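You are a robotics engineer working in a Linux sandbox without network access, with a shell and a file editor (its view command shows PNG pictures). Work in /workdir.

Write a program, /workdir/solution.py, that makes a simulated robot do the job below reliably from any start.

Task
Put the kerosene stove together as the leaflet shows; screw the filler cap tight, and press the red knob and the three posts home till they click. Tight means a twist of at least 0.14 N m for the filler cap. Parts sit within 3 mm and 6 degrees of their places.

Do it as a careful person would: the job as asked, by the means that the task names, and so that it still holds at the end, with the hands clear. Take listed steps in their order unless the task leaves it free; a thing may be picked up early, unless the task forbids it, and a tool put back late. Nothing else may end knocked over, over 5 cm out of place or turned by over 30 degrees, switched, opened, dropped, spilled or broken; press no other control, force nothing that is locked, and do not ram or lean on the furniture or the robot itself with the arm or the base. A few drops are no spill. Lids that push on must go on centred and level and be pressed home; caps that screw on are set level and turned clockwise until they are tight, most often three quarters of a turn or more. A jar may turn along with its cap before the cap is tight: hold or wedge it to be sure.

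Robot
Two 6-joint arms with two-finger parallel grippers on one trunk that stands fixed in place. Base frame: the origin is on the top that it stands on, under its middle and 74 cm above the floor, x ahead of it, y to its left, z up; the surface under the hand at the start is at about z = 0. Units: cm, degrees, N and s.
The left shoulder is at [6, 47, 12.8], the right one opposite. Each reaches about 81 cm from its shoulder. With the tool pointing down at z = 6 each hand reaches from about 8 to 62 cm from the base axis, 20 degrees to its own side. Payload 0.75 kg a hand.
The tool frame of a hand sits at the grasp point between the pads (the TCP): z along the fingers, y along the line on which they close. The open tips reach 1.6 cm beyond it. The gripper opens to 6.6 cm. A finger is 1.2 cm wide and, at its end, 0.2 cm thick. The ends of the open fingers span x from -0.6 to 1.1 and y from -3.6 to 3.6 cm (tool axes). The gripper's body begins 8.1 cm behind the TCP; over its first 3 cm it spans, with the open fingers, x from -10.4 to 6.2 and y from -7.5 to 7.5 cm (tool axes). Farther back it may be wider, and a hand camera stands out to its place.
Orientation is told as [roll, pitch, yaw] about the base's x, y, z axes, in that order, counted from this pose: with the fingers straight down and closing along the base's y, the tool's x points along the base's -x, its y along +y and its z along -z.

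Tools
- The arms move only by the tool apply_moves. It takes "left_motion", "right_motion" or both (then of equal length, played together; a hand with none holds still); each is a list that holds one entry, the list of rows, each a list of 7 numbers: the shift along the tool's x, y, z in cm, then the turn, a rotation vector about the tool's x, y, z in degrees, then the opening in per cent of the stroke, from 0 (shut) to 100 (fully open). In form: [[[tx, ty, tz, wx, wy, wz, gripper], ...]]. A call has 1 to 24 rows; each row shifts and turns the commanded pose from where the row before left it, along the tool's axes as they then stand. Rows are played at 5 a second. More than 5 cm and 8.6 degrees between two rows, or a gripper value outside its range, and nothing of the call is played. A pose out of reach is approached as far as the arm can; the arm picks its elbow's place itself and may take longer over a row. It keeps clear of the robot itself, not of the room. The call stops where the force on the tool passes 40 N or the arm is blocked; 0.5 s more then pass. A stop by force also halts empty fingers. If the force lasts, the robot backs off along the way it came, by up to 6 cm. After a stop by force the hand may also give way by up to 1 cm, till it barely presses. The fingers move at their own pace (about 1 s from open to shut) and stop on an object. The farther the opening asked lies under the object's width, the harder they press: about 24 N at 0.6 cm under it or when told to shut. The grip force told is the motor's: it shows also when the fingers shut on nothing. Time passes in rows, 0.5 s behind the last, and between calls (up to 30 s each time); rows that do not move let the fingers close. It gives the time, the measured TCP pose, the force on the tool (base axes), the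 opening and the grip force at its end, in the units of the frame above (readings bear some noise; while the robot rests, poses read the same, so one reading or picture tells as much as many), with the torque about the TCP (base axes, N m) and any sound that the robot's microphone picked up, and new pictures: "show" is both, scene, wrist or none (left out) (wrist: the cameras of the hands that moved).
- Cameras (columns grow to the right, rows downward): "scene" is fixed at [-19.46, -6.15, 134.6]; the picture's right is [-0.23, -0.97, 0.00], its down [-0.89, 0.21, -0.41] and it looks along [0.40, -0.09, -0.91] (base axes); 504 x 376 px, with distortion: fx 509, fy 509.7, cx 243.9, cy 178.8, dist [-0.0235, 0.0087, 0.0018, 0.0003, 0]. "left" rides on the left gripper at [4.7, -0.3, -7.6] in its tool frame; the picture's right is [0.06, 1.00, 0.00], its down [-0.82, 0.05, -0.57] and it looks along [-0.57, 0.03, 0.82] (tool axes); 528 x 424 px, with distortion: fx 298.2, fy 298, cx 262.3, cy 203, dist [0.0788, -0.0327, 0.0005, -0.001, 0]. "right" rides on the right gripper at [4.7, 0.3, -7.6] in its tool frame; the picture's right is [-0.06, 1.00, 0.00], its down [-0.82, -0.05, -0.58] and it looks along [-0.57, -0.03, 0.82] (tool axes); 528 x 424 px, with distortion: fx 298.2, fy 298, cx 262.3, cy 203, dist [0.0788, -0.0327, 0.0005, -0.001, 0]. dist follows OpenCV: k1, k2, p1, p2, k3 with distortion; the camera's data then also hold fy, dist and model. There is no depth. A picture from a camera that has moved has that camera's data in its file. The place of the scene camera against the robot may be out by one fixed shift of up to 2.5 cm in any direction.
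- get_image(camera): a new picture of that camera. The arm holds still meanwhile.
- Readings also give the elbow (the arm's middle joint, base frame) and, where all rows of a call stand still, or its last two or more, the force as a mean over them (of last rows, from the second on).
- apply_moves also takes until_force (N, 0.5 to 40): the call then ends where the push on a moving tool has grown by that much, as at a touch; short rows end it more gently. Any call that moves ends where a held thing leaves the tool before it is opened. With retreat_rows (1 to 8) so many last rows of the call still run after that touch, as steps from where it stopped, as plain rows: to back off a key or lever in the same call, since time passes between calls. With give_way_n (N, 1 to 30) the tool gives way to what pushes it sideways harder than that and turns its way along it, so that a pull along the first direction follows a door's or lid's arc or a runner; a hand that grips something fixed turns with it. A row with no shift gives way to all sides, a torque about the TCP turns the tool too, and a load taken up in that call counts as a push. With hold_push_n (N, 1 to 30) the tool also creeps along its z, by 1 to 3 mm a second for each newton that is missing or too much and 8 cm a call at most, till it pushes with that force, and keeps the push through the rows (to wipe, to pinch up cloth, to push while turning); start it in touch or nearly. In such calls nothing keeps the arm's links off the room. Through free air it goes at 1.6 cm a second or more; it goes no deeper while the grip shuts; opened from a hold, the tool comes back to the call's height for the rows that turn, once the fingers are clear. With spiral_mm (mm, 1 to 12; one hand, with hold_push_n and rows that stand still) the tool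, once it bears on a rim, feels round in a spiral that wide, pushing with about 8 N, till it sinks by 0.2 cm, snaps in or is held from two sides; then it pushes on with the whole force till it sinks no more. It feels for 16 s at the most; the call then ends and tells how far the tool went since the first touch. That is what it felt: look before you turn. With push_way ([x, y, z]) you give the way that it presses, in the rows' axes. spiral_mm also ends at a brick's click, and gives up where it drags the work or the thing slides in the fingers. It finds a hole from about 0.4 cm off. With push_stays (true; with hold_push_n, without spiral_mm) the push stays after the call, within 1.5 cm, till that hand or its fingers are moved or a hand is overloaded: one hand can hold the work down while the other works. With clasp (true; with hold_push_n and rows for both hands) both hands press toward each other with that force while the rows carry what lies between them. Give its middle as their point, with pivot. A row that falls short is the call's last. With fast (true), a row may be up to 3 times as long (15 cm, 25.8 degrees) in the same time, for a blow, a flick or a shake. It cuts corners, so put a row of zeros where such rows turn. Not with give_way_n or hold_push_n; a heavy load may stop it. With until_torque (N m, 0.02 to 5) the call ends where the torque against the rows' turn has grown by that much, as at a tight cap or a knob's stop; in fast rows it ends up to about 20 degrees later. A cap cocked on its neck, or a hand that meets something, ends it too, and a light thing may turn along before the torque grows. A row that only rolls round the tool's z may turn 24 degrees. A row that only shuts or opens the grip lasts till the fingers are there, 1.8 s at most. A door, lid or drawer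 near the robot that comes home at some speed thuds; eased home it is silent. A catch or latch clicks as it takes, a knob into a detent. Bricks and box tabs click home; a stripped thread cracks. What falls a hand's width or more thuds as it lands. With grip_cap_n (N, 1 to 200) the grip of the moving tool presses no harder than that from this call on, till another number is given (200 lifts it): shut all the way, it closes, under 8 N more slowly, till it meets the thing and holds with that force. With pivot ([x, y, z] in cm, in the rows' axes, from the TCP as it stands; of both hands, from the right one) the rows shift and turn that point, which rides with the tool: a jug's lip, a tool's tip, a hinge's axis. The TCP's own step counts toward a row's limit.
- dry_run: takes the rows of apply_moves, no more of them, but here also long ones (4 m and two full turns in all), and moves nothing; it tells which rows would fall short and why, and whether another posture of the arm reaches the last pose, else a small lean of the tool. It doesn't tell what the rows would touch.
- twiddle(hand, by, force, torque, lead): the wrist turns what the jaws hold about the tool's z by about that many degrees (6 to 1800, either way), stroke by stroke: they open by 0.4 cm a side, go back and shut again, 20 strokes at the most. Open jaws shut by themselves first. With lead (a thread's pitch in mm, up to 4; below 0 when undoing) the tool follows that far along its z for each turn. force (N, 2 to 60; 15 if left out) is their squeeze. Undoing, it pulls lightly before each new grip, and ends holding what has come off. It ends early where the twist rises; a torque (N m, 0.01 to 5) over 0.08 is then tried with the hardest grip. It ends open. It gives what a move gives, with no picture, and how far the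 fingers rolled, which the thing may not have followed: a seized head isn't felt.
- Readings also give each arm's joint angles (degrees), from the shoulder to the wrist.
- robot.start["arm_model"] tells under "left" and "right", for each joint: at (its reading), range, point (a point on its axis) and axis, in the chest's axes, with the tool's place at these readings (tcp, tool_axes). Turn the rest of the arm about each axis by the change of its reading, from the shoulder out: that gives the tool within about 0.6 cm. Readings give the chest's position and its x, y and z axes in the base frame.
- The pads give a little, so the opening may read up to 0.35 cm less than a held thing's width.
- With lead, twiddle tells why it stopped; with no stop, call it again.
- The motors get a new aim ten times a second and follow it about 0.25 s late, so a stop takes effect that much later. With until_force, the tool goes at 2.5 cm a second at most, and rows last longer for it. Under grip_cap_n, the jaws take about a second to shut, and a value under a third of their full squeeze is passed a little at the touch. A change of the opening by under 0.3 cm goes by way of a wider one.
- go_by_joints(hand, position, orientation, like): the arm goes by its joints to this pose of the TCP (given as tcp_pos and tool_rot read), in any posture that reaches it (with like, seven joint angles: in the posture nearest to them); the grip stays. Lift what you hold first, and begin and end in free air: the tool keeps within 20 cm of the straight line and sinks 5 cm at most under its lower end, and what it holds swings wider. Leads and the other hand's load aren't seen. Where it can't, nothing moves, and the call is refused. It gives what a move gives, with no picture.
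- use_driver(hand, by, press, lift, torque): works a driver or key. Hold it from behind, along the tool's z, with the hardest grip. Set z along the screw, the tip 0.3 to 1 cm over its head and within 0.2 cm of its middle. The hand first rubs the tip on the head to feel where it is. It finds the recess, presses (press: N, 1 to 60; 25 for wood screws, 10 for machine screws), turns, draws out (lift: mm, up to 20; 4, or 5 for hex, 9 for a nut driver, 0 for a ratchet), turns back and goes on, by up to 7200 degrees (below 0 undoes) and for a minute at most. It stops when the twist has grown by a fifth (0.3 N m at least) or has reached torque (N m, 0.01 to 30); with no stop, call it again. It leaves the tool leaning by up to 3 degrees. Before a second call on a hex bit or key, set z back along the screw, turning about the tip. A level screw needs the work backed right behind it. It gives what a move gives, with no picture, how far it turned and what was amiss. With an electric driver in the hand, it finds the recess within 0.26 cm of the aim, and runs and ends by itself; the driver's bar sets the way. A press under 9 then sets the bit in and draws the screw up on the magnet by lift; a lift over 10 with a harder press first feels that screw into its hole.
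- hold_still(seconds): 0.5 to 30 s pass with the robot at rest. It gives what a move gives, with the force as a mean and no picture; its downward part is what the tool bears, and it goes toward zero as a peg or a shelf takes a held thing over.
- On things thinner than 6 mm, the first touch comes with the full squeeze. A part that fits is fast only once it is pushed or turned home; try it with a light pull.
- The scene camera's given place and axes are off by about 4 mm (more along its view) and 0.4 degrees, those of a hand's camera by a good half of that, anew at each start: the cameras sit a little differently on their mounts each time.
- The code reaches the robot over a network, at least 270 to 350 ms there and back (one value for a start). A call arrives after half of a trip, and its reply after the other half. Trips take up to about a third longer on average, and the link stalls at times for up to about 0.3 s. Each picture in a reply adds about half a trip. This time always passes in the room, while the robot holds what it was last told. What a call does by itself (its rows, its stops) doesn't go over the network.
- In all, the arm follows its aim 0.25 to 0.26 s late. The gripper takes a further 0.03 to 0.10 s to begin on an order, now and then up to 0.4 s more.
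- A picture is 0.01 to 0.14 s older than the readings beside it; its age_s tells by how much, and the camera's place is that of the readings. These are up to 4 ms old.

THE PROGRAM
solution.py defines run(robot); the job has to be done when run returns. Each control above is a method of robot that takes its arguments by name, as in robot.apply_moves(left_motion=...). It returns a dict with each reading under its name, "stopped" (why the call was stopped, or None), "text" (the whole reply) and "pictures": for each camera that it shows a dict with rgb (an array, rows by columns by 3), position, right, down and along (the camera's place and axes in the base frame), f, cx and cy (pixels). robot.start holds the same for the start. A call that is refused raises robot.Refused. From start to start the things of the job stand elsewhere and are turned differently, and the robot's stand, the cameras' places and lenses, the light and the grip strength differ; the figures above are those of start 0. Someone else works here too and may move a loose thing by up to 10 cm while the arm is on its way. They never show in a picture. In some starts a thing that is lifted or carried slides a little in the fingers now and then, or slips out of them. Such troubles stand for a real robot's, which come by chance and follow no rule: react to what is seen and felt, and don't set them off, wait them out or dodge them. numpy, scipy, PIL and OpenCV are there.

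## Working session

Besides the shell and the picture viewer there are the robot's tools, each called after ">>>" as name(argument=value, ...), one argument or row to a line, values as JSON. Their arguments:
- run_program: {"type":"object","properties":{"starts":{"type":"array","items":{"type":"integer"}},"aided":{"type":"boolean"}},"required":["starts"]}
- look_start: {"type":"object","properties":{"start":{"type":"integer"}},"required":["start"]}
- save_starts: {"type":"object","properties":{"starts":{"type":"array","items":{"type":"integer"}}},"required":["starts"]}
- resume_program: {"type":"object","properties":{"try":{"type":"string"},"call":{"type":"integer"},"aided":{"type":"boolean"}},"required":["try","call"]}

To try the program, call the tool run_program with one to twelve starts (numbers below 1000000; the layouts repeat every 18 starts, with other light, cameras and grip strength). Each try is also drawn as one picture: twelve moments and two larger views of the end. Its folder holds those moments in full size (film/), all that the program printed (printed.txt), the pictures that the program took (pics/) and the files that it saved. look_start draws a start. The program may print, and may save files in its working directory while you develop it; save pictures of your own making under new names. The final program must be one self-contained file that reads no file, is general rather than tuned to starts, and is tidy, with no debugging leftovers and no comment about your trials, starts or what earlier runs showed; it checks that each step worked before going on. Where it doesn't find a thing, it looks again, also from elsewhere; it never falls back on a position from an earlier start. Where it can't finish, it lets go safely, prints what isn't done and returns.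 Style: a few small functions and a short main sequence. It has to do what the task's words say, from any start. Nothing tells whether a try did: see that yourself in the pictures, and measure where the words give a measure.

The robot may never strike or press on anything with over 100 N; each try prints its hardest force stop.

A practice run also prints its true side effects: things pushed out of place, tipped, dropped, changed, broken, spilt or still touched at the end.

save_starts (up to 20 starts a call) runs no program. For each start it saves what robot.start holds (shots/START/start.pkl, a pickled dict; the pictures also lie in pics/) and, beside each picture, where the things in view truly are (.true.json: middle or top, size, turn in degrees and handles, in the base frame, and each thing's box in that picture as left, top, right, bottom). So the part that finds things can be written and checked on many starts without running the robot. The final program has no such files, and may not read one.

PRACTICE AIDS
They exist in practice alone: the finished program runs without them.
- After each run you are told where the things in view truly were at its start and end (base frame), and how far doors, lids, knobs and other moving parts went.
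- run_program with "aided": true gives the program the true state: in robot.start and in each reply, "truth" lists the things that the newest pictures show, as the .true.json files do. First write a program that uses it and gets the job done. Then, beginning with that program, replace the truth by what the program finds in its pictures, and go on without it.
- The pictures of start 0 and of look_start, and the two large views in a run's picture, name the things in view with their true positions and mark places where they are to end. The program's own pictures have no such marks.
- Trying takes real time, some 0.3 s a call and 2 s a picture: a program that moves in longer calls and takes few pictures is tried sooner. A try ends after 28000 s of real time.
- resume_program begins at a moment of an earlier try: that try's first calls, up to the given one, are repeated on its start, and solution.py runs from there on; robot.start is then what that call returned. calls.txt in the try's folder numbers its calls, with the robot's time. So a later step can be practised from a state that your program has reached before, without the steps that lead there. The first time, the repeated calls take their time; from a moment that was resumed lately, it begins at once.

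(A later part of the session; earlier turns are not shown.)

```bash
cd /workdir; cat src/a_geometry.py src/b_shapes.py src/c_pictures.py
```

```text
"""Puts the kerosene stove together as its leaflet shows.

Parts are found and measured by fitting their edges in the pictures. The arm first calibrates itself on the tank.
Lengths are in cm and angles in degrees; a pose is a 4 x 4 matrix in the base frame.
"""
from contextlib import suppress
from copy import copy
from dataclasses import dataclass, field
from functools import cached_property, reduce
from itertools import accumulate, product

import cv2
import numpy as np
from numpy.linalg import inv, norm
from scipy.optimize import least_squares
from scipy.spatial.transform import Rotation


class Trouble(Exception):
    """A step did not work."""


class OutOfReach(Trouble):
    """The arm cannot take a pose."""


# ---------------------------------------------------------------- poses

DOWN = np.diag([-1.0, 1.0, -1.0, 1.0])


def pose(x=0.0, y=0.0, z=0.0, rx=0.0, ry=0.0, rz=0.0):
    """A shift and a rotation vector as a matrix."""
    T = np.eye(4)
    T[:3, :3], T[:3, 3] = cv2.Rodrigues(np.radians([rx, ry, rz], dtype=float))[0], (x, y, z)
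    return T


def between(A, B):
    """The shift and the rotation vector that lead from A to B, in A's axes."""
    D = inv(A) @ B
    return np.r_[D[:3, 3], Rotation.from_matrix(D[:3, :3]).as_rotvec(degrees=True)]


def apply(T, points):
    return np.asarray(points) @ T[:3, :3].T + T[:3, 3]


def raised(T, height):
    return pose(z=height) @ T


def heading(T):
    return np.degrees(np.arctan2(T[1, 0], T[0, 0]))


def tilt(T):
    return np.degrees(np.arccos(np.clip(T[2, 2], -1, 1)))


def upright(T, z=None):
    return pose(T[0, 3], T[1, 3], T[2, 3] if z is None else z, rz=heading(T))


def polar(radius, angle):
    return radius * np.cos(np.radians(angle)), radius * np.sin(np.radians(angle))


def grid(radius, pitch):
    line = np.arange(-round(radius / pitch), round(radius / pitch) + 1) * pitch
    return np.array([(x, y, 0) for x in line for y in line])


# ---------------------------------------------------------------- shapes

@dataclass
class Shape:
    """The edges of a thing, and the surfaces that can hide them, in its own upright frame."""
    rings: list = field(default_factory=list)   # x, y, z, radius
    walls: list = field(default_factory=list)   # x, y, bottom, radius, height
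    discs: list = field(default_factory=list)   # x, y, z, inner radius, outer radius
    lines: list = field(default_factory=list)   # two end points

    def __add__(self, other):
        return Shape(*(a + b for a, b in zip(vars(self).values(), vars(other).values())))

    def at(self, T):
        def moved(items):
            return [(*apply(T, item[:3]), *item[3:]) for item in items]
        return Shape(moved(self.rings), moved(self.walls), moved(self.discs), [apply(T, ends) for ends in self.lines])

    def edges(self, eye, pitch):
        """Points on the edges and outlines, with the direction of each."""
        points, ways, lines = [], [], list(self.lines)
        for x, y, z, r in self.rings:
            a = np.linspace(0, 2 * np.pi, int(np.clip(2 * np.pi * r / pitch, 14, 110)), endpoint=False)
            points.append(np.c_[x + r * np.cos(a), y + r * np.sin(a), z + 0 * a])
            ways.append(np.c_[-np.sin(a), np.cos(a), 0 * a])
        for x, y, z, r, height in self.walls:
            toward = np.arctan2(eye[1] - y, eye[0] - x)
            aside = np.arccos(r / max(np.hypot(eye[0] - x, eye[1] - y), r))
            for a in (toward - aside, toward + aside):
                lines.append([(x + r * np.cos(a), y + r * np.sin(a), top) for top in (z, z + height)])
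        for a, b in np.array(lines, float):
            n = int(np.clip(norm(b - a) / pitch, 2, 40))
            points.append(a + np.outer((np.arange(n) + 0.5) / n, b - a))
            ways.append(np.tile((b - a) / norm(b - a), (n, 1)))
        return np.vstack(points), np.vstack(ways)

    def hides(self, points, eye):
        ray = eye - points
        length, flat = norm(ray, axis=1), (ray[:, :2] ** 2).sum(1) + 1e-9
        hidden = np.zeros(len(points), bool)
        for x, y, z, r, height in self.walls:
            offset = points[:, :2] - (x, y)
            along = (offset * ray[:, :2]).sum(1)
            square = along ** 2 - flat * ((offset ** 2).sum(1) - (r - 0.02) ** 2)
            for side in (-1, 1):
                t = (side * np.sqrt(np.maximum(square, 0)) - along) / flat
                level = points[:, 2] + t * ray[:, 2] - z
                hidden |= (square > 0) & (t * length > 0.08) & (t < 1) & (level > -0.01) & (level < height)
        for x, y, z, inner, outer in self.discs:
            t = (z - points[:, 2]) / (ray[:, 2] + 1e-9)
            r = norm(points[:, :2] + t[:, None] * ray[:, :2] - (x, y), axis=1)
            hidden |= (t * length > 0.05) & (t < 1) & (r > inner) & (r < outer)
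        return hidden

    def size(self):
        """The radius and the height of an upright cylinder round it."""
        return max(np.hypot(x, y) + r for x, y, _, r in self.rings), max(ring[2] for ring in self.rings)

    def surface(self):
        """Points over the outside, to keep clear of."""
        points = [np.linspace(a, b, 8) for a, b in self.lines]
        for x, y, z, r, height in self.walls:
            angles = np.linspace(0, 360, int(4 + 4 * r), endpoint=False)
            for level in np.arange(z + height, z - 0.01, -2.0):
                points.append(np.c_[np.transpose(polar(r, angles)) + (x, y), level + 0 * angles])
        return np.vstack(points)


def rod(r, bottom, top):
    return Shape([(0, 0, bottom, r), (0, 0, top, r)], [(0, 0, bottom, r, top - bottom)], [(0, 0, top, 0, r - 0.03)])


def pipe(r, bore, bottom, top):
    return Shape([(0, 0, bottom, r), (0, 0, top, r), (0, 0, top, bore)], [(0, 0, bottom, r, top - bottom)],
                 [(0, 0, top, bore + 0.03, r - 0.03)])


def sleeve(r, bore, top):
    return pipe(r, bore, 0, top) + Shape([(0, 0, 0, bore)], [(0, 0, 0, bore, top)])


def socket(r, top):
    return pipe(r, 0.63, 5, top - 0.01) + Shape(discs=[(0, 0, top - 0.2, 0, r)])


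def copies(shape, places):
    return sum((shape.at(place) for place in places), Shape())


def around(radius, angles, z=0.0):
    return [pose(*polar(radius, angle), z, rz=angle) for angle in angles]


WICK_ANGLES, POST_ANGLES, NECK_ANGLE, SPINDLE_ANGLE = range(30, 360, 60), (60, 180, 300), 120, 240
TANK = (Shape([(0, 0, 4.95, 9.62), (0, 0, 0.5, 9.85)], [(0, 0, 0, 9.62, 4.95)], [(0, 0, 4.9, 0, 9.6)])
        + rod(1.41, 5, 8.53)
        + copies(socket(0.95, 6.8), around(3.4, WICK_ANGLES))
        + copies(socket(0.98, 6.2), around(8.1, POST_ANGLES))
        + copies(rod(1.24, 5, 5.15) + rod(0.99, 5.15, 6.25), around(7.9, [NECK_ANGLE]))
        + copies(rod(0.8, 5, 5.38) + rod(0.28, 5.38, 6.36), around(7.9, [SPINDLE_ANGLE])))
TUBE = rod(0.59, 0, 4.3) + rod(0.5, 4.3, 4.87) + Shape([(0, 0, 5.08, 0.3)])
POST = rod(0.6, 0.1, 12.2) + rod(0.375, 12.2, 13.15) + Shape([(0, 0, 13.35, 0.17)])
PLATE = (pipe(6.45, 6.15, 0, 0.7) + rod(1.89, 0.25, 2.0)
         + Shape([(0, 0, 0.6, 4.7), (0, 0, 0.6, 5.0)], discs=[(0, 0, 0.25, 0, 6.45)])
         + copies(Shape([(0, 0, 0.25, 0.73)]), around(3.4, WICK_ANGLES)))
SPREADER = Shape([(0, 0, 0.88, 2.8), (0, 0, 1.0, 2.68), (0, 0, 1.0, 0.79), (0, 0, 2.4, 0.66)],
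                 [(0, 0, 1.0, 0.79, 1.2), (0, 0, 0.6, 2.78, 0.25)], [(0, 0, 1.0, 0, 2.65), (0, 0, 2.4, 0, 0.63)])
FIN = Shape(lines=[[(4.2, y, 2.35), (9.3, y, 2.35)] for y in (-0.19, 0.19)])
RING = (sleeve(9.5, 6.52, 0.3) + copies(FIN, around(0, (0, 120, 240)))
        + copies(Shape([(0, 0, 0.3, 0.46)]), around(8.1, POST_ANGLES)))
TUBE_HOLES = [pose(x, y, 0.5) for x, y in ((-4.5, -7.5), (-4.5, -2.5), (0, -2.5), (-4.5, 2.5), (0, 2.5), (-4.5, 7.5))]
POST_HOLES = [pose(5, y, 0.5) for y in (-6, 0, 6)]
CORNERS = [(-6.5, -9.5, 2.15), (7, -9.5, 2.15), (7, 9.5, 2.15), (-6.5, 9.5, 2.15)]
RACK = (Shape(lines=[[CORNERS[i - 1], CORNERS[i]] for i in range(4)])
        + copies(Shape([(0, 0, 1.65, 0.71)], discs=[(0, 0, 1.64, 0, 3)]), TUBE_HOLES + POST_HOLES))
ARM_BASE = rod(10.3, 0, 0.8) + rod(7, 0, 8) + rod(5.5, 8, 16)


def finger_edges(width):
    corners = [(1.4, 2.61, -2.25), (0.89, 0, 1.58), (-0.16, 0, 1.58), (-1.95, 0.5, -3.25)]
    return Shape(lines=[[(x, side * (y + width / 2), z) for x, y, z in corners[i:i + 2]]
                        for side in (-1, 1) for i in range(3)])


def finger_gap(points, width):
    """About how far points in the tool frame are from the fingers."""
    x, y, back = points[..., 0], abs(points[..., 1]) - width / 2, 1.58 - points[..., 2]
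    near = np.interp(back, (0, 3.8, 5.6, 6.5), (0.9, 1.4, 2.2, 2.95))
    return np.max([-back, back - 10, x - near, np.maximum(-0.16 - 0.37 * back, -3) - x,
                   0.1 * back - y, 0.83 * (y - np.minimum(0.1 + 0.68 * back, 4.2))], axis=0)


def body_gap(points, width):
    """About how far points in the tool frame are from the gripper's body and camera."""
    boxes = (((1.35, 0, -12), (4.85, max(5.5, 4.2 + width / 2), 3.9)), ((-7, 0, -11), (3.4, 3.5, 2.9)),
             ((4.7, 0, -9), (1.7, 2.2, 1.8)))
    return np.min([(abs(points - middle) - half).max(-1) for middle, half in boxes], axis=0)


# ---------------------------------------------------------------- pictures

LYING = (0.5, 0.5, 0.06, 0.15, 0.15, 3.0)   # how far the pose of a thing on the table may differ from a guess


class View:
    """A picture, with the camera's pose and with the pixels that the fingers leave free."""

    def __init__(self, picture):
        self.rgb = picture["rgb"]
        self.focal, self.centre = np.array([picture["f"], picture["fy"]]), np.array([picture["cx"], picture["cy"]])
        self.distortion = np.array(picture["dist"], float)
        self.pose = pose(*picture["position"])
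        self.pose[:3, :3] = Rotation.from_matrix(np.transpose([picture[k] for k in ("right", "down", "along")])).as_matrix()
        soft = cv2.GaussianBlur(np.log(self.rgb.astype(np.float32) + 25), (0, 0), 0.9)
        self.slopes = [cv2.Sobel(soft, -1, dx, 1 - dx, scale=1 / 8) for dx in (1, 0)]
        self.free = np.ones(self.rgb.shape[:2], bool)

    def rays(self, pixels):
        lens = np.array([[self.focal[0], 0, self.centre[0]], [0, self.focal[1], self.centre[1]], [0, 0, 1]])
        flat = cv2.undistortPoints(np.reshape(pixels, (-1, 1, 2)).astype(float), lens, self.distortion)[:, 0]
        return np.c_[flat, np.ones(len(flat))] @ self.pose[:3, :3].T

    def mask(self, hides):
        """Leaves out the pixels whose rays, from the camera on, a function calls hidden."""
        height, breadth = self.free.shape
        hidden = hides(self.pose[:3, 3], self.rays(np.mgrid[1.5:breadth:4, 1.5:height:4].T))
        hidden = cv2.dilate(hidden.reshape(height // 4, -1).astype(np.uint8), np.ones((3, 3), np.uint8))
        self.free &= cv2.resize(hidden, (breadth, height), interpolation=cv2.INTER_NEAREST) == 0

    def mask_fingers(self, tool, width):
        def hides(eye, rays):
            eye, rays = apply(inv(tool), eye), rays @ tool[:3, :3]
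            return np.any([finger_gap(eye + rays * (z - eye[2]) / rays[:, 2:], width) < 0.05 for z in np.arange(1.57, -6.8, -0.3)], 0)
        self.mask(hides)

    def mask_shape(self, shape, T):
        self.mask(lambda eye, rays: shape.hides(apply(inv(T), eye + 40 * rays), apply(inv(T), eye)))

    def unmasked(self):
        view = copy(self)
        view.free = np.ones_like(self.free)
        return view

    def pixels(self, points):
        local = apply(inv(self.pose), points)
        x, y = (np.clip(local[..., i] / np.maximum(local[..., 2], 0.5), -1.3, 1.3) for i in (0, 1))
        k1, k2, p1, p2, k3 = self.distortion
        r2 = x * x + y * y
        k = 1 + r2 * (k1 + r2 * (k2 + r2 * k3))
        bent = [x * k + 2 * p1 * x * y + p2 * (r2 + 2 * x * x), y * k + p1 * (r2 + 2 * y * y) + 2 * p2 * x * y]
        return np.stack(bent, -1) * self.focal + self.centre

    def lookup(self, pixels):
        """Row and column of each pixel, and whether the picture shows it."""
        height, breadth = self.free.shape
        u, v = (np.clip(np.rint(pixels[..., i]).astype(int), 2, n - 3) for i, n in enumerate((breadth, height)))
        return v, u, (u > 2) & (v > 2) & (u < breadth - 3) & (v < height - 3) & self.free[v, u]

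    def outline(self, shape, T, others=(), pitch=0.25):
        """The edge points of a shape that nothing hides, and the normal of each in the picture."""
        points, ways = shape.edges(apply(inv(T), self.pose[:3, 3]), pitch)
        points, ways = apply(T, points), ways @ T[:3, :3].T
        for cover, place in ((shape, T), *others):
            shown = ~cover.hides(apply(inv(place), points), apply(inv(place), self.pose[:3, 3]))
            points, ways = points[shown], ways[shown]
        along = self.pixels(points + 0.01 * ways) - self.pixels(points)
        return points, along[:, ::-1] * (1, -1) / (norm(along, axis=1, keepdims=True) + 1e-9)

    def nearest_edges(self, pixels, normals, reach):
        """How far along each normal the nearest clear edge lies, and how clear it is."""
        steps = np.arange(-np.ceil(2.5 * reach) - 1, np.ceil(2.5 * reach) + 1.1, 0.5)
        spots = (pixels[:, None] + steps[:, None] * normals[:, None]).astype(np.float32)
        slopes = [cv2.remap(slope, spots, None, cv2.INTER_LINEAR) for slope in self.slopes]
        strength = edge_strength(*slopes, normals[:, :1, None], normals[:, 1:, None])
        before, here, after = strength[:, :-2], strength[:, 1:-1], strength[:, 2:]
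        clear = (here > before) * (here >= after) * here / (here + 0.04)
        best = np.arange(len(pixels)), np.argmax(clear * np.exp(-0.5 * (steps[1:-1] / reach) ** 2), axis=1)
        fine = 0.25 * (before - after)[best] / np.minimum((before - 2 * here + after)[best], -1e-9)
        return steps[best[1] + 1] + np.clip(fine, -0.25, 0.25), clear[best]

    @cached_property
    def edge_maps(self):
        """For twelve directions: how much stronger the edges near each pixel are along it than across it."""
        maps = [edge_strength(*self.slopes, *np.float32(polar(1, a))) for a in range(0, 180, 15)]
        wide = np.array([cv2.GaussianBlur(cv2.dilate(m / (m + 0.04), np.ones((5, 5))), (0, 0), 1.2) for m in maps])
        return wide - np.roll(wide, 6, axis=0)

    def votes(self, shape, T, shifts, others=(), pitch=0.5):
        """For each shift of a shape: the edge strength under its outline, and the share of it that is in sight."""
        points, normals = self.outline(shape, T, others, pitch)
        direction = np.rint(np.arctan2(normals[:, 1], normals[:, 0]) * 12 / np.pi).astype(int) % 12
        v, u, shown = self.lookup(self.pixels(points + shifts[:, None]))
        return np.array([(self.edge_maps[direction, v, u] * shown).sum(1), shown.sum(1)]) / (len(points) + 1)

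    def share(self, points):
        return self.lookup(self.pixels(points))[2].mean()


def edge_strength(dx, dy, nx, ny):
    return np.sqrt(np.maximum(((dx * nx + dy * ny) ** 2 - 2 * (dx * ny - dy * nx) ** 2).sum(-1), 0))


@dataclass
class Fit:
    pose: np.ndarray
    score: float            # the share of the visible outline that lies on clear edges
    points: int
    weight: np.ndarray      # the inverse covariance of the pose


def score_of(found):
    return found.score


def fit(views, shape, guess, spread, others=(), start=None, pivot=np.eye(4), reaches=(4, 3, 2, 1.5, 1, 1)):
    """Slides a shape onto the edges in the views. Spread says how far it may shift and turn in the pivot's frame."""
    T, prior = guess if start is None else start, np.diag(1 / np.square(spread))
    for reach in reaches:
        slopes, offsets, clear = np.zeros((0, 6)), np.zeros(0), np.zeros(0)
        frame = T @ pivot
        for view in views:
            points, normals = view.outline(shape, T, others)
            shown = view.lookup(view.pixels(points))[2]
            if shown.any():
                points, normals, pixels = points[shown], normals[shown], view.pixels(points[shown])
                nudged = [view.pixels(apply(frame @ pose(*e) @ inv(frame), points)) for e in 0.01 * np.eye(6)]
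                slopes = np.r_[slopes, 100 * ((nudged - pixels) * normals).sum(-1).T]
                offsets, clear = np.c_[np.array([offsets, clear]), view.nearest_edges(pixels, normals, reach)]
        step = np.zeros(6)
        for _ in range(3):
            trust = clear / (1 + ((offsets - slopes @ step) / (0.6 * reach)) ** 2) ** 2 / 4
            weight = slopes.T @ (slopes * trust[:, None])
            step = np.linalg.solve(weight + prior, slopes.T @ (trust * offsets) - prior @ between(guess @ pivot, frame))
        T = frame @ pose(*step) @ inv(pivot)
    return Fit(T, (clear * np.exp(-0.5 * offsets ** 2)).sum() / (len(clear) + 3), len(clear), weight)


def support(views, shape, T, shifts, others=(), pitch=0.5):
    """How well the views bear out each shift of a shape. What only one of them shows counts for less."""
    strength, share = sum((view.votes(shape, T, shifts, others, pitch) for view in views), np.zeros((2, len(shifts))))
    return strength / (share + min(0.25 * len(views), 1) + 1e-9)


def likeliest(views, shape, poses, shifts, others, pitch):
    """Each pose with its best shift, those first that the views bear out best."""
    scores = np.array([support(views, shape, T, shifts, others, pitch) for T in poses])
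    return [pose(*shifts[np.argmax(scores[i])]) @ poses[i] for i in np.argsort(-scores.max(1))]


def search(views, shape, guess, radius, turns=(0,), others=(), spread=LYING):
    """The best fit of a shape among level shifts and turns of a guess."""
    shifts = grid(radius, max(0.012 * min(norm(view.pose[:3, 3] - guess[:3, 3]) for view in views), radius / 25))
    starts = likeliest(views, shape, [guess @ pose(rz=angle) for angle in turns], shifts, others, 0.5 + radius / 10)
    return max((fit(views, shape, start, spread, others) for start in starts[:3]), key=score_of)
```

```bash
cd /workdir; cat src/d_arm.py src/e_parts.py src/f_plan.py
```

```text
# ---------------------------------------------------------------- arms

JOINTS = [0, 1, 3, 4, 5, 6]
FRICTION = np.array([0.27, 0.45, 0.52, 0.18, 0.2, 0.25])   # how far each joint trails its command
YIELD = 0.115                                              # how far a joint gives to 1 N at a lever of 1 cm a degree
STROKE = 6.59


class Arm:
    """One arm: its joints, where its tool and camera truly are, and moves that allow for sag and friction."""

    def __init__(self, robot, side):
        self.robot, self.side = robot, side
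        model, chest = robot.start["arm_model"][side], np.array(robot.start["chest position"])
        self.zero, self.limits, points, axes = (np.array(model[k], float)[JOINTS] for k in ("at", "range", "point", "axis"))
        self.points, self.axes = points + chest, axes / norm(axes, axis=1, keepdims=True)
        self.twists = np.array([np.r_[np.c_[np.cross(np.eye(3), a), np.cross(p, a)], np.zeros((1, 4))]
                                for p, a in zip(self.points, self.axes)])
        self.home = pose(*(model["tcp"] + chest))
        self.home[:3, :3] = Rotation.from_matrix(np.transpose(model["tool_axes"])).as_matrix()
        self.errors = np.zeros(12)      # of the joints' zeros, then of the hand's mount
        self.base = np.eye(4)           # brings what this arm sees into line with the other
        self.sag = np.array([0, 0.7, 0.55, 0, 0.05, 0])
        self.opening, self.heard = STROKE, ""
        self.load, self.held = None, None   # the part in the fingers, and its pose in the tool frame
        self.read(robot.start)
        view = View(robot.start["pictures"][side])
        self.camera_mount, self.tool_mount = inv(self.reading) @ view.pose, np.eye(4)
        self.find_fingers(view)
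        self.command, self.adrift, self.calibrated = self.reading, True, False

    def links(self, q):
        angles = np.radians(q - self.zero)[:, None, None]
        turns = np.eye(4) + np.sin(angles) * self.twists + (1 - np.cos(angles)) * self.twists @ self.twists
        return list(accumulate(turns, np.matmul))

    def forward(self, q):
        return self.links(q)[-1] @ self.home

    def slopes(self, q):
        """How the tool shifts and turns with each joint."""
        links = self.links(q)
        axes = np.array([link[:3, :3] @ axis for link, axis in zip(links, self.axes)])
        levers = (links[-1] @ self.home)[:3, 3] - [apply(link, point) for link, point in zip(links, self.points)]
        return np.c_[np.radians(np.cross(axes, levers)), axes].T

    def inverse(self, T, q):
        for _ in range(25):
            now, slopes = self.forward(q), self.slopes(q)
            miss = np.r_[T[:3, 3] - now[:3, 3], now[:3, :3] @ between(now, T)[3:]]
            if abs(miss).max() < 1e-3:
                return q
            step = np.linalg.solve(slopes.T @ slopes + 1e-5 * np.eye(6), slopes.T @ miss)
            q = q + step * min(1, 40 / abs(step).max())
        raise OutOfReach("a pose is out of reach")

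    def hand(self, q, errors=None):
        errors = self.errors if errors is None else errors
        return self.base @ self.forward(q + errors[:6]) @ pose(*errors[6:])

    def tool(self, q=None):
        return self.hand(self.q if q is None else q) @ self.tool_mount

    def solve(self, tool, near=None):
        """The joint readings at which the fingers truly are at this pose."""
        T = inv(self.base) @ tool @ inv(pose(*self.errors[6:]) @ self.tool_mount)
        if near is None:
            x, y, _ = apply(T, (0, 0, -20)) - self.points[1]
            q = self.inverse(T, np.array([self.axes[0, 2] * np.degrees(np.arctan2(y, x)), 10, 80, 0, 80, 0]))
            q[5] = (q[5] + 180) % 360 - 180
        else:
            q = self.inverse(T, near + self.errors[:6])
        q = q - self.errors[:6]
        if (q < self.limits[:, 0] + 2).any() or (q > self.limits[:, 1] - 2).any():
            raise OutOfReach("a pose is beyond a joint's range")
        return q

    def read(self, reply):
        self.reply, self.width = reply, reply[self.side + "_width"]
        self.reading = pose(*reply[self.side + "_tcp_pos"]) @ DOWN
        self.reading[:3, :3] = Rotation.from_euler("xyz", reply[self.side + "_tool_rot"], degrees=True).as_matrix() @ DOWN[:3, :3]
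        self.q = self.inverse(self.reading, np.array(reply[self.side + "_joint angles"], float)[JOINTS])

    def find_fingers(self, view):
        """Measures where the fingers are against the camera."""
        guess = view.pose @ inv(self.camera_mount)
        fits = [fit([view], finger_edges(self.width), guess, [0.3] * 6, start=guess @ pose(*shift), reaches=(6, 4, 3, 2, 1, 1))
                for shift in grid(0.3, 0.3)]
        self.tool_mount = inv(guess) @ max(fits, key=score_of).pose

    def look(self):
        self.play([], show="wrist")
        view = View(self.reply["pictures"][self.side])
        view.q, view.pose = self.q, self.hand(self.q) @ self.camera_mount
        view.mask_fingers(self.tool(), self.width)
        return view

    def settle(self):
        """Sets the command anew, in free air, after the robot has changed it by itself."""
        self.command, self.adrift = self.forward(self.q - self.sag), False
        angles = Rotation.from_matrix((self.command @ DOWN)[:3, :3]).as_euler("xyz", degrees=True)
        self.read(self.robot.go_by_joints(hand=self.side, position=self.command[:3, 3].tolist(), orientation=angles.tolist()))

    def allows(self, path):
        """Whether the robot can follow a path without meeting itself."""
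        poses = [self.command] + [self.forward(q - self.sag) for q in path[::-(len(path) // 24 + 1)][::-1]]
        rows = [[*between(a, b).tolist(), 100] for a, b in zip(poses, poses[1:])]
        return "short" not in self.robot.dry_run(**{self.side + "_motion": [rows]})["text"]

    def send(self, rows, **options):
        """Plays rows at the present opening. Returns whether they ran to their end."""
        for first in range(0, len(rows), 24):
            batch = np.round(rows[first:first + 24], 5).tolist()
            motion = {self.side + "_motion": [[[*row, 100 * self.opening / STROKE] for row in batch]]}
            self.read(self.robot.apply_moves(**motion, **options))
            self.heard += str(self.reply.get("heard", ""))
            whole = not self.reply["stopped"] and "short by" not in self.reply["text"]
            self.command = reduce(np.matmul, [pose(*row) for row in batch], self.command) if whole else self.reading
            self.adrift |= not whole
            if self.load and not self.holds(self.load):
                part, self.load = self.load, None
                raise Trouble(f"the {part.name} has left the fingers")
            if not whole:
                return False
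        return True

    def play(self, path, opening=None, rest=1, push=0.0, **options):
        """Leads the joints through a list of angles, a row for each, bearing down with so many newtons."""
        self.opening = self.opening if opening is None else min(opening, STROKE)
        command, rows = self.command, []
        for before, q in zip([self.q, *path], path):
            lead = FRICTION * np.clip((q - before) * len(path) / 0.12, -1, 1) - push * YIELD * self.slopes(q)[2]
            aim = self.forward(q - self.sag + lead)
            for left in range(int(max(norm(between(command, aim).reshape(2, 3), axis=1) / (4.9, 8.5))), -1, -1):
                rows.append(between(command, aim) / (left + 1))
                command = command @ pose(*rows[-1])
        if not self.send(rows + [np.zeros(6)] * rest, **options):
            raise Trouble("the arm was stopped")
        note_play(self, rows, path)

    def straight(self, goal, pace=2.0, q=None):
        """The joint angles along the straight way to a pose, so many cm apart."""
        path = [self.q if q is None else q]
        start = self.tool(path[0])
        way = between(start, goal)
        rows = int(max(norm(way[:3]) / pace, norm(way[3:]) / 6)) + 1
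        for row in range(1, rows + 1):
            path.append(self.solve(start @ pose(*way * row / rows), path[-1]))
        return path[1:]

    def line(self, goal, pace=2.0, **options):
        self.play(self.straight(goal, pace), **options)

    def press(self, force):
        """Shifts the command till the motors bear straight down with so many newtons."""
        excess = np.subtract(self.reply[self.side + "_force"], (0, 0, force))
        aim = self.forward(self.inverse(self.command, self.q) + YIELD * excess @ self.slopes(self.q)[:3])
        self.send([between(self.command, aim), *np.zeros((2, 6))])
        note("press", force, self.reply[self.side + "_force"], self.tool()[:3, 3])

    def grip(self, opening):
        """Shuts the fingers as the arm stands, or takes the strain off the arm and opens them."""
        self.play([self.q] if opening else [], opening, rest=5)

    def holds(self, part):
        return max(part.width - 0.5, 0.07) < self.width < part.width + 0.5

    def load_pose(self):
        return self.tool() @ self.held

    def learn_sag(self, goal):
        self.sag = self.sag + 0.35 * np.clip(self.q - goal, -1.5, 1.5)


# ---------------------------------------------------------------- parts

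@dataclass(eq=False)
class Part:
    name: str
    shape: Shape
    seat: np.ndarray = None     # its place, in the tank's frame
    depth: float = 0.0          # from the first touch down to the seat
    width: float = 0.0          # between the fingers
    level: float = 0.0          # of the pads' middle, above the part's foot
    offset: float = 0.0         # of the grip from the part's axis
    phase: float = 0.0          # the turn from the part's y axis to the line on which the fingers close
    symmetry: int = 0           # the least turn that leaves it the same; 0 where it is round
    clicks: bool = False
    bearer: "Part" = None       # what it lies on, where it lies loosely
    hole: np.ndarray = None     # its place in the rack
    pose: np.ndarray = None     # where it was last seen, or would come down if it slipped
    lost: bool = True           # whether it has to be looked for
    placed: bool = False        # whether it stands on the stove
    shift: tuple = (0, 0)       # of a loose part from the tank's axis
    turned: float = 0.0         # how far it has been screwed on
    failures: int = 0

    def rest(self):
        """Where it stands on the stove, in the tank's frame."""
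        return pose(*self.shift) @ self.seat


def all_parts(tank):
    """The parts in the leaflet's order."""
    plate = Part("plate", PLATE, pose(z=8.6), 1.5, 4.1, 1.5, phase=30, symmetry=60, bearer=tank)
    narrow = Part("narrow sleeve", sleeve(2.39, 2.12, 7.2), pose(z=8.88), 1.75, 4.8, 6.8, bearer=plate)
    return [Part("knob", rod(1.29, 0.03, 1.97), *around(7.9, [SPINDLE_ANGLE], 5.35), 1.05, 2.6, 1.25, clicks=True),
            Part("cap", rod(1.385, 0.05, 1.8), *around(7.9, [NECK_ANGLE], 5.8), 0.45, 2.8, 1.25),
            *(Part("tube", TUBE, seat, 1.8, 1.2, 3.7, hole=hole)
              for seat, hole in zip(around(3.4, WICK_ANGLES, 5.0), TUBE_HOLES)),
            plate,
            Part("shield", sleeve(6.06, 5.85, 6), pose(z=8.88), 0.45, 0.2, 5.3, offset=5.93, bearer=plate),
            Part("wide sleeve", sleeve(4.61, 4.31, 7.2), pose(z=8.88), 0.35, 0.3, 6.5, offset=4.46, bearer=plate),
            narrow,
            Part("spreader", SPREADER, pose(z=15.45), 0.65, 1.6, 2.05, bearer=narrow),
            *(Part("post", POST, seat, 1.2, 1.2, 11.1, clicks=True, hole=hole)
              for seat, hole in zip(around(8.1, (60, 300, 180), 5.0), POST_HOLES)),
            Part("ring", RING, pose(z=17.15), 1.15, 5.2, 1.5, offset=6.75, phase=-90, symmetry=120)]


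class Job:
    """What is known of the table, and the arms that work on it."""

    def __init__(self, robot):
        self.right, self.left = Arm(robot, "right"), Arm(robot, "left")
        self.tank, self.rack = Part("tank", TANK, symmetry=360), Part("rack", RACK)
        self.parts = all_parts(self.tank)
        self.fence, self.far, self.side = np.zeros((0, 3)), 0, 0

    def stove(self, *without):
        return sum((part.shape.at(part.rest()) for part in self.parts if part.placed and part not in without), TANK)

    def waiting(self, without=None):
        """The parts that are neither on the stove nor in a hand."""
        return [part for part in self.parts if not part.placed and part not in (without, self.right.load, self.left.load)]

    def full_rack(self, without=None):
        return sum((part.shape.at(part.hole) for part in self.waiting(without) if part.hole is not None), RACK)

    def shapes(self, without=None):
        """The shape of each thing that stands on the table by itself."""
        loose = {part: part.shape for part in self.waiting(without) if part.hole is None}
        return {self.tank: self.stove(without), self.rack: self.full_rack(without), **loose}

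    def things(self, without=None):
        """Shape and pose of all whose place is known."""
        return [(shape, thing.pose) for thing, shape in self.shapes(without).items() if not thing.lost]

    def obstacles(self, without=None):
        body = copies(ARM_BASE, [pose(*arm.points[0, :2]) for arm in (self.right, self.left)]) + rod(5, 0, 40)
        seen = [apply(thing.pose, shape.surface()) for thing, shape in self.shapes(without).items() if thing.pose is not None]
        return np.vstack([self.fence, body.surface(), *seen])

    def fence_in(self):
        """Keeps the hands over the ground that the parts take up: walls and the leaflet stand beyond it."""
        points = np.vstack([apply(T, shape.surface()) for shape, T in self.things()])
        self.far, self.side = max(self.far, points[:, 0].max() + 3), min(self.side, points[:, 1].min() - 2)
        self.fence = np.array([(self.far + 0.2 * z, y, z) for y in range(-75, 40, 4) for z in range(2, 28, 4)]
                              + [(x, self.side, z) for x in range(0, 65, 4) for z in range(2, 45, 4)])


# ---------------------------------------------------------------- planning

PAD = pose(0.27, 0, 0.8)    # the middle of the pads, in the tool frame
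PARKED = np.array([0, -3, 83, 0, 100, 0])


def clearance(arm, q, width, obstacles):
    """How far the arm and its load are from the obstacles."""
    tool, links = arm.tool(q), arm.links(q)
    local = apply(inv(tool), obstacles)
    local = local[norm(local, axis=1) < 26]
    gaps = [body_gap(local, width), 2.5 * finger_gap(local, width)]
    elbow, wrist = apply(links[2], arm.points[2]), apply(links[4], arm.points[4])
    for a, b in (((arm.points[1] + elbow) / 2, elbow), (elbow, wrist), (wrist, apply(tool, (0, 0, -13)))):
        along = np.clip((obstacles - a) @ (b - a) / norm(b - a) ** 2, 0, 1)
        gaps.append(norm(obstacles - a - np.outer(along, b - a), axis=1) - 3.5)
    return min(np.min(gap, initial=9) for gap in gaps)


def load_clearance(arm, q, obstacles):
    if not arm.load:
        return 9
    radius, top = arm.load.shape.size()
    local = apply(inv(arm.tool(q) @ arm.held), obstacles)
    return np.maximum(norm(local[:, :2], axis=1) - radius, abs(local[:, 2] - top / 2) - top / 2).min()


def strain(arm, tool, width, obstacles, headroom=4):
    """How awkward it is to work at a pose and above it: near things, stretched, folded or twisted."""
    try:
        q = arm.solve(tool)
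        elbow = min(q[2], arm.solve(raised(tool, headroom), q)[2])
    except OutOfReach:
        return np.inf
    gap = clearance(arm, q, width, obstacles)
    room = norm(apply(tool, (-1, 0, -8.5))[:2] - arm.points[0, :2])
    bends = np.maximum([(60 - elbow) / 20, (q[2] - 145) / 10, (35 - q[4]) / 15, (abs(q[5]) - 130) / 25, (19 - room) / 1.5], 0)
    return np.inf if gap < 0 or elbow < 24 else 12 * np.exp(-gap / 0.9) + bends @ bends + abs(q[5]) / 200


def gape(part):
    return min(part.width + 1.8, STROKE)


def grips(part):
    """Poses of the tool in the part's frame, with what each one's lean costs. A post's foot has to stay in sight."""
    for lean, flip in product(range(-32, 41, 8), (0, 180) if part.offset else (0,)):
        level = min(part.level, 3.1 / np.sin(np.radians(max(lean, 1)))) if part.name == "post" else part.level
        at = pose(rz=part.phase) @ pose(0, part.offset, level, rz=flip)
        yield at @ pose(ry=-lean) @ DOWN @ inv(PAD), ((lean - 8) / (20 if lean > 0 else 12)) ** 2


def headroom(job, part):
    """The height over its seat at which a part is brought in."""
    return max(job.stove().size()[1] + 1.5 - part.seat[2, 3], part.depth + 3)


def turns(job, arm, part, place, grip, width):
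    """The poses of a part that look the same at a place, each with its cost, those first that are easy to reach and see."""
    obstacles, stove, options = job.obstacles(part), job.stove().at(job.tank.pose), []
    on_stove = norm((job.tank.pose - place)[:2, 3]) < 9
    for angle in range(0, 360, part.symmetry or 15):
        T = place @ pose(rz=angle)
        tool, inward = T @ grip, (job.tank.pose - T)[:2, 3]
        hidden = part.width < 3 and stove.hides(apply(T, [(0, 0, part.depth + 0.2)]), apply(tool, arm.camera_mount[:3, 3]))[0]
        behind = max(inward @ tool[:2, 0], 0) * on_stove
        options.append((strain(arm, tool, width, obstacles, headroom(job, part) if on_stove else 4) + 3 * hidden + 0.15 * behind, T))
    return sorted(options, key=lambda option: option[0])


def grip_options(job, arm, part, goal):
    """The ways to take a part from where it is to a goal, the easiest first: cost, grip and the part's pose."""
    options = []
    for grip, cost in grips(part):
        takes = turns(job, arm, part, part.pose, grip, gape(part))[:4]
        if takes[0][0] < np.inf:
            put = turns(job, arm, part, goal, grip, part.width + 0.7)[0][0]
            options += [(cost + take + put, grip, start) for take, start in takes if take + put < np.inf]
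    return sorted(options, key=lambda option: option[0])


def routes(job, arm, goal):
    """Clear ways to a goal of the joints, the best first. The shoulder lifts the arm over what stands between."""
    obstacles, options = job.obstacles(), []
    way = np.linspace(0, 1, 201)[:, None]
    hump = np.clip(np.minimum(way, 1 - way) / 0.25, 0, 1)
    progress = (1 - np.cos(np.pi * np.clip(1.25 * way - 0.125, 0, 1))) / 2
    for lift in range(0, 43, 6):
        path = arm.q + (goal - arm.q) * progress - hump * (0, lift, 0, 0, 0, 0)
        rows = np.r_[0, np.cumsum(norm(np.diff(path, axis=0) / (4.5, 4.5, 6, 8, 7, 8), axis=1))]
        even = np.linspace(0, rows[-1], int(rows[-1]) + 3)[1:]
        path = np.transpose([np.interp(even, rows, angles) for angles in path.T])
        gaps = np.array([min(clearance(arm, q, arm.opening, obstacles), load_clearance(arm, q, obstacles)) for q in path])
        if gaps.min() > min(gaps[0] - 0.01, gaps[-1] - 0.01, 0.3):
            low = sum(max(20 - arm.tool(q)[2, 3], 0) for q in path) * (not arm.load)
            options.append((np.exp(-gaps).sum() + lift / 30 + low / 30, list(path)))
    return [path for _, path in sorted(options, key=lambda option: option[0])]


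def travel(job, arm, goal, beyond=()):
    """Goes to a goal of the joints, if the robot can get there and go on through the angles beyond."""
    if arm.adrift:
        arm.settle()
    for path in routes(job, arm, goal)[:3] if clearance(arm, goal, arm.opening, job.obstacles()) > 0 else ():
        if arm.allows(path + list(beyond)):
            arm.play(path)
            arm.learn_sag(goal)
            return True
    return False


def go(job, arm, goal):
    if not travel(job, arm, goal):
        raise Trouble("there is no clear way")
```

```bash
cd /workdir; cat src/g_find.py src/h_handle.py
```

```text
# ---------------------------------------------------------------- finding things

CLEAR = 0.36    # the least score of a fit that is believed
FREE = (1.5, 1.5, 1.5, 4, 4, 4)
LOOKOUTS = ([(waist, -3, 83, 0, 121, 0) for waist in (-20, 0, 20, 40, 60, 80)]
            + [(waist, 23, 52, 0, 111, 0) for waist in (75, 60, 45, 20, -10)])
STANDPOINTS = [(30, -40, -10, 0), (27, 10, -15, -15), (30, 30, 20, 15), (26, 0, 0, 10),
               (27, 80, 0, -18), (26, 60, 25, 0), (26, -30, 25, 0), (27, -75, 5, 18)]
TABLE = np.stack(np.meshgrid(np.arange(6, 62, 0.5), np.arange(-76, 36, 0.5), [0], indexing="ij"), -1)[:, :, 0]


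def camera_at(arm, target, distance, azimuth, lean, roll=0.0):
    """The tool's pose from which the camera sees a point, just beyond the fingertips. Azimuth 0 leans to the shoulder."""
    x, y = np.subtract(target[:2], arm.points[0, :2])
    T = pose(*target, rz=np.degrees(np.arctan2(y, x)) + azimuth) @ pose(ry=-lean) @ pose(rx=roll) @ DOWN
    return T @ pose(*(distance * np.array([0.42, 0, -0.91]) - (4.7, 0, -7.6)))


def adjust(arm, thing, sightings):
    """Finds the arm's errors, and the pose of a thing, that best explain the sightings. Returns what is left over."""
    scale = np.r_[[1.5] * 6, [0.3] * 3, [2.0] * 3, 3, 3, 10]
    floor = np.diag(np.square([0.03, 0.03, 0.05, 0.12, 0.12, 0.12]))
    roots = [np.linalg.cholesky(inv(inv(weight + 1e-3 * np.eye(6)) + floor)).T for _, _, weight in sightings]

    def place(x):
        return thing.pose @ pose(x[12], x[13], rz=x[14])

    def misses(y):
        x = y * scale
        seen = [root @ between(arm.hand(q, x[:12]) @ arm.camera_mount @ T, place(x)) for (q, T, _), root in zip(sightings, roots)]
        return np.r_[np.ravel(seen), y]
    found = least_squares(misses, np.r_[arm.errors, 0, 0, 0] / scale, loss="soft_l1", f_scale=2)
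    arm.errors, thing.pose = found.x[:12] * scale[:12], place(found.x * scale)
    note("adjust", arm.errors, thing.pose[:2, 3], heading(thing.pose), "rms", np.sqrt(np.mean(found.fun[:-15] ** 2)))
    return np.sqrt(np.mean(found.fun[:-15] ** 2))


def calibrate(job, arm, thing):
    """Looks at a thing from several sides to learn how far the arm truly is from its readings, and which way the thing faces."""
    shape, known, sightings, misses = job.shapes()[thing], thing.pose, [], 0
    for standpoint in STANDPOINTS:
        with suppress(Trouble):
            go(job, arm, arm.solve(camera_at(arm, apply(thing.pose, (0, 0, 5)), *standpoint)))
            view = arm.look()
            found = search([view], shape, thing.pose, 6 if len(sightings) < 2 else 3, (-6, -2, 2, 6), spread=FREE)
            found = fit([view], shape, found.pose, FREE, reaches=(10, 8, 6, 4, 3, 2, 1.5, 1, 1))
            found = max((fit([view], shape, found.pose @ turn, FREE) for turn in around(0, range(0, 360, 60))), key=score_of)
            note_view(f"cal {found.score:.2f}", view, (shape, found.pose))
            if found.score > 0.4:
                thing.pose = thing.pose if sightings else upright(found.pose, 0)
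                sightings.append((view.q, inv(view.pose) @ found.pose, found.weight))
                misses = adjust(arm, thing, sightings)
    if misses > 1.5 or len(sightings) < (6 if arm is job.right else 2):
        arm.errors, thing.pose, thing.lost = np.zeros(12), known, True
        raise Trouble(f"the {thing.name} has moved or was not seen clearly")
    if arm is job.left:
        arm.base, thing.pose = known @ inv(thing.pose), known
    arm.calibrated = True


def chart(views, shape, z=0.0):
    """How well the views bear out a shape at each spot of the table."""
    def score(tile):
        middle = tile.mean((0, 1))
        seeing = [view for view in views if view.share(tile[::9, ::9]) > 0]
        return support(seeing, shape, raised(pose(*middle), z), (tile - middle).reshape(-1, 3), pitch=1).reshape(tile.shape[:2])
    return np.block([[score(tile) for tile in np.split(strip, 8, axis=1)] for strip in np.split(TABLE, 4)])


def peaks(scores, count):
    for _ in range(count):
        best = TABLE[np.unravel_index(np.argmax(scores), scores.shape)]
        scores = np.where(norm(TABLE - best, axis=2) < 2.5, -1, scores)
        yield pose(*best)


def best_fit(views, shape, guesses, radius=0.5, turns=(0,), others=(), spread=LYING):
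    """The best fit near any of the guesses, each in the three views that show most of it."""
    fits = [search(sorted(views, key=lambda view: -view.share(apply(T, shape.surface())))[:3], shape, T, radius, turns, others, spread)
            for T in guesses]
    merits = [found.score * support(views, shape, found.pose, np.zeros((1, 3)), others)[0] for found in fits]
    note("   fits", [(round(float(f.score), 2), round(float(m), 3), *f.pose[:2, 3].round().astype(int).tolist()) for f, m in zip(fits, merits)])
    return upright(fits[np.argmax(merits)].pose, guesses[0][2, 3]) if max(merits, default=0) > 0.085 else None


def redness(views, points, percentile=50):
    """The ratio of red to green that the views show at some points."""
    colours = np.vstack([(0, 0, 0), *(view.rgb[v, u][shown] for view in views for v, u, shown in [view.lookup(view.pixels(points))])])
    return np.percentile((colours[:, 0] + 10) / (colours[:, 1] + 10), percentile)


def find(job, views, part, shape):
    """Searches the whole table for a part, with bare wood round it, where nothing else is known to stand."""
    scores, (radius, top), wood = chart(views, shape), shape.size(), redness(views, TABLE[20:70:4, 30:170:4])
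    for other, T in job.things(part) + [(ARM_BASE, pose(*arm.points[0])) for arm in (job.right, job.left)]:
        scores[norm((TABLE - T[:3, 3])[..., :2], axis=2) < min(other.size()[0], 9) + 0.8 * radius] = -1
    guesses = [T for T in peaks(scores, 3 if radius > 6 else 10)
               if redness(views, apply(T, rod(radius + 2, 0, 0).surface())) > 0.9 * wood
               and (redness(views, apply(T, grid(0.9, 0.3) + (0, 0, top)), 90) > 1.3 * wood) == (part.name == "knob")]
    return best_fit(views, shape, guesses[:5], turns=range(0, part.symmetry or 1, 5), others=job.things(part))


def find_rack(job, views):
    """Searches for the pattern in which the tubes and posts stand."""
    parts = [part for part in job.waiting() if part.hole is not None]
    if not parts:
        return None
    charts, options = {name: chart(views, shape, 0.5) for name, shape in {part.name: part.shape for part in parts}.items()}, []
    for angle in range(0, 360, 3):
        steps = [np.rint(-2 * (pose(rz=angle) @ part.hole)[:2, 3]).astype(int) for part in parts]
        scores = sum(np.roll(charts[part.name], step, axis=(0, 1)) for part, step in zip(parts, steps))
        options.append((scores.max(), next(peaks(scores, 1)) @ pose(rz=angle)))
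    options.sort(key=lambda option: -option[0])
    return best_fit(views, job.full_rack(), [T for _, T in options[:4]])


def look_round(job, arm, offset):
    """Pictures of the whole table, from the lookouts shifted by some joint angles."""
    views = []
    for angles in LOOKOUTS:
        if travel(job, arm, np.add(angles, offset)):
            views.append(arm.look())
            if arm.load:
                views[-1].mask_shape(arm.load.shape, arm.load_pose())
    return views


def calibrate_on_tank(job, arm, views):
    sightings = (best_fit([view], TANK, list(peaks(chart([view], TANK), 1)), 1, range(0, 360, 5), spread=FREE)
                 for view in sorted(views, key=lambda view: -view.share(grid(12, 2) + (33, -22, 5))))
    job.tank.pose = next((T for T in sightings if T is not None), None)
    if job.tank.pose is None:
        raise Trouble("the tank was not found")
    calibrate(job, arm, job.tank)
    for view in views:
        view.pose = arm.hand(view.q) @ arm.camera_mount


def locate_all(job, views):
    """Checks each thing where it was, then searches for the others, the largest first."""
    shapes = job.shapes()
    for thing, shape in shapes.items():
        found = None if thing.pose is None else best_fit(views, shape, [thing.pose], 1.5, (-4, 0, 4))
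        thing.pose, thing.lost = thing.pose if found is None else found, found is None
    for thing, shape in sorted(shapes.items(), key=lambda item: -item[1].size()[0]):
        if thing.lost:
            found = find_rack(job, views) if thing is job.rack else find(job, views, thing, shape)
            thing.pose, thing.lost = thing.pose if found is None else found, found is None
        note("survey", thing.name, None if thing.lost else (thing.pose[:2, 3], round(heading(thing.pose))))


def survey(job):
    """Looks over the table, and again from elsewhere if a thing is missing. The first time, it calibrates the arm."""
    arm, views = job.right, []
    for offset in ((0, 0, 0, 0, 0, 0), (10, 0, 0, 0, -8, 0)):
        views += look_round(job, arm, offset)
        if not arm.calibrated:
            calibrate_on_tank(job, arm, views)
        locate_all(job, views)
        if not any(thing.lost for thing in job.shapes()):
            break
    note_views(views, *job.things())
    if not job.tank.lost:
        job.fence_in()


# ---------------------------------------------------------------- picking

def backed_off(tool, distance):
    way = np.array([0, 0, 1]) - tool[:3, 2]
    return pose(*distance * way / norm(way)) @ tool


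def sight_rack(job, view):
    """Measures the rack. Its pattern repeats, so places farther off are tried too."""
    near, far = (search([view], job.full_rack(), job.rack.pose, radius, (-4, 0, 4)) for radius in (2, 10))
    found = far if far.score > 1.15 * near.score and far.points > near.points / 2 else near
    note("rack", found.score, found.points, between(job.rack.pose, found.pose), "far", far.score)
    job.rack.lost = found.score < 0.28
    if job.rack.lost:
        raise Trouble("the rack is not where it was")
    job.rack.pose = upright(found.pose, 0)
    return found.pose


def sight(job, arm, part):
    """Measures a part from close by."""
    view = arm.look()
    if part.hole is not None:
        rack = sight_rack(job, view)
        guess = rack @ part.hole @ pose(rz=heading(part.pose) - heading(rack))
        found = fit([view], part.shape, guess, (0.05, 0.05, 0.03, 1.5, 1.5, 0.1), [(job.full_rack(part), rack)])
    else:
        radius, spread = (2.5, LYING) if part.pose[2, 3] < 1 else (0.7, (0.5, 0.5, 0.3, 2, 2, 3))
        found = search([view], part.shape, part.pose, radius, (-8, -4, 0, 4, 8) if part.symmetry else (0,), job.things(part), spread)
    note("found", found.score, found.points, between(part.pose, found.pose))
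    note_view(f"pre {part.name} {found.score:.2f}", view, (part.shape, found.pose), *job.things(part)[:2])
    moved, part.lost = norm((found.pose - part.pose)[:3, 3]), found.score < CLEAR
    part.pose, part.hole = (part.pose, None) if part.lost else (found.pose, part.hole)
    if part.lost or moved > 2:
        raise Trouble(f"the {part.name} is not where it was")


def approach(job, arm, part, options):
    """Goes near a part for the first grip that leaves the robot room, passing over some after failures. Returns that grip."""
    first = 2 * max(part.failures - 1, 0)
    for _, grip, start in options[first:] + options[:first]:
        with suppress(OutOfReach):
            goal, inward = arm.solve(backed_off(start @ grip, 6)), arm.points[0, :2] - start[:2, 3]
            note("grasp", part.name, "cost", _, "lean", 180 - tilt(grip), "heading", heading(start), start[:3, 3])
            if travel(job, arm, goal, beyond=arm.straight(pose(*inward / norm(inward), -0.3) @ start @ grip, 3, goal)):
                part.pose = start
                return grip
    raise Trouble(f"the {part.name} is out of reach")


def grasp(job, arm, part, options):
    """Takes a part and lifts it."""
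    grip = approach(job, arm, part, options)
    sight(job, arm, part)
    tool = part.pose @ grip
    arm.line(backed_off(tool, 3), opening=gape(part), until_force=14)
    arm.learn_sag(arm.solve(backed_off(tool, 3), arm.q))
    arm.line(tool, pace=1, until_force=14)
    note("at grip", between(tool, arm.tool()))
    arm.grip(0)
    note("closed", arm.width, arm.reply[arm.side + "_grip_force"], "off", between(tool, arm.tool()))
    if not arm.holds(part):
        arm.grip(gape(part))
        raise Trouble(f"the fingers missed the {part.name}")
    held = inv(arm.tool()) @ part.pose
    arm.load, arm.held = part, pose(y=-(held @ grip @ PAD)[1, 3]) @ held
    arm.line(raised(arm.tool(), 4), pace=1)


def measure_load(arm, view, others=()):
    """Finds from a picture how the part sits in the fingers, also after it has slid down or swung."""
    part, guess, pad = arm.load, arm.load_pose(), upright(arm.tool() @ PAD)
    view = view.unmasked() if part.shape.size()[0] < part.width / 2 + 0.1 else view
    axis, loose = ((0, 0, 0.25), (0.1, 0.05, 1, 1, 2, 3)) if part.offset else ((0, 1, 0), (0.3, 0.05, 1, 1, 15, 1.5))
    swung = [pad @ pose(0, 0, 0, *np.multiply(axis, angle)) @ inv(pad) @ guess for angle in range(-16, 17, 2)]
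    slides = np.outer(np.arange(-1, 3 if part.name == "post" else 1.3, 0.1), (0, 0, -1))
    starts = likeliest([view], part.shape, swung, slides, others, 0.25)
    kept = fit([view], part.shape, guess, (0.15, 0.05, 0.2, 1, 3, 2), others, guess, inv(guess) @ pad, (6, 4, 3, 2, 1.5, 1, 1))
    slid = max((fit([view], part.shape, guess, loose, others, start, inv(guess) @ pad) for start in starts[:8]),
               key=lambda found: found.score - norm(between(pad, found.pose @ inv(guess) @ pad) / (15, 50, 30, 450, 400, 450)))
    found = slid if slid.score > kept.score + 0.06 else kept
    note("load", found.score, found.points, between(pad, found.pose @ inv(guess) @ pad), "kept", kept.score, "slid", slid.score)
    arm.held = inv(arm.tool()) @ found.pose


def release(arm):
    """Opens the fingers, and draws them up and back to where the camera sees the part."""
    part, tool = arm.load, arm.tool()
    part.pose, arm.load = arm.load_pose(), None
    arm.grip(part.width + 0.7)
    arm.line(raised(arm.tool(), 3.2))
    arm.line(backed_off(tool, 7), opening=STROKE)


def set_down(job, arm, place):
    """Stands the held part on the table."""
    place = turns(job, arm, arm.load, place, inv(arm.held), gape(arm.load))[0][1]
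    go(job, arm, arm.solve(raised(place, 4) @ inv(arm.held)))
    arm.load.pose, arm.load.hole = place, None
    measure_load(arm, arm.look())
    arm.line(raised(place, 0.8) @ inv(arm.held))
    for height in np.arange(0.3, -1.3, -0.3):
        arm.line(raised(place, height) @ inv(arm.held))
        note("set down", height, arm.load_pose()[2, 3], arm.reply[arm.side + "_force"])
        if arm.reply[arm.side + "_force"][2] > 5:
            break
    part = arm.load
    release(arm)
    part.pose = upright(part.pose, 0)


def free_spots(job, part, arm):
    """Places on the table with room for a part, those first that this arm and the right arm reach best."""
    spots, obstacles = TABLE[::4, ::4].reshape(-1, 3), job.obstacles(part)
    room = np.array([norm(obstacles[:, :2] - spot[:2], axis=1).min() for spot in spots]) - part.shape.size()[0]
    reach = [norm(spots[:, :2] - hand.points[0, :2], axis=1) for hand in (job.right, arm)]
    cost = np.maximum(reach[0] - 45, 0) ** 2 + np.maximum(reach[1] - 50, 0) ** 2 + 15 * np.maximum(9 - room, 0) ** 2
    return [pose(*spots[i]) for i in np.argsort(cost) if room[i] > 3 and 15 < spots[i, 0] < 52 and -60 < spots[i, 1] < 20]


def put_down(job, arm):
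    """Stands what the hand holds, if anything, on a free spot."""
    for spot in free_spots(job, arm.load, arm)[:20:4] if arm.load else ():
        with suppress(Trouble):
            if arm.load:
                set_down(job, arm, spot)


def park(job, arm):
    put_down(job, arm)
    go(job, arm, PARKED)


def pass_over(job, part):
    """The left arm stands a part where the right arm can take it."""
    arm = job.left
    go(job, job.right, PARKED)
    if not arm.calibrated:
        calibrate(job, arm, job.rack)
    for spot in free_spots(job, part, arm)[:12:3]:
        options = grip_options(job, arm, part, spot)
        note("spot", spot[:2, 3], [option[0] for option in options[:1]])
        if options:
            grasp(job, arm, part, options)
            set_down(job, arm, spot)
            break
    go(job, arm, PARKED)


def fetch(job, part):
    """Gets a part into the right hand."""
    if part.hole is not None:
        part.pose = job.rack.pose @ part.hole
    seat = job.tank.pose @ part.seat
    options = grip_options(job, job.right, part, seat)
    if part.hole is None and norm(part.pose[:2, 3] - job.right.points[0, :2]) > 58 and not (options and options[0][0] < 7):
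        pass_over(job, part)
        options = grip_options(job, job.right, part, seat)
    grasp(job, job.right, part, options)
```

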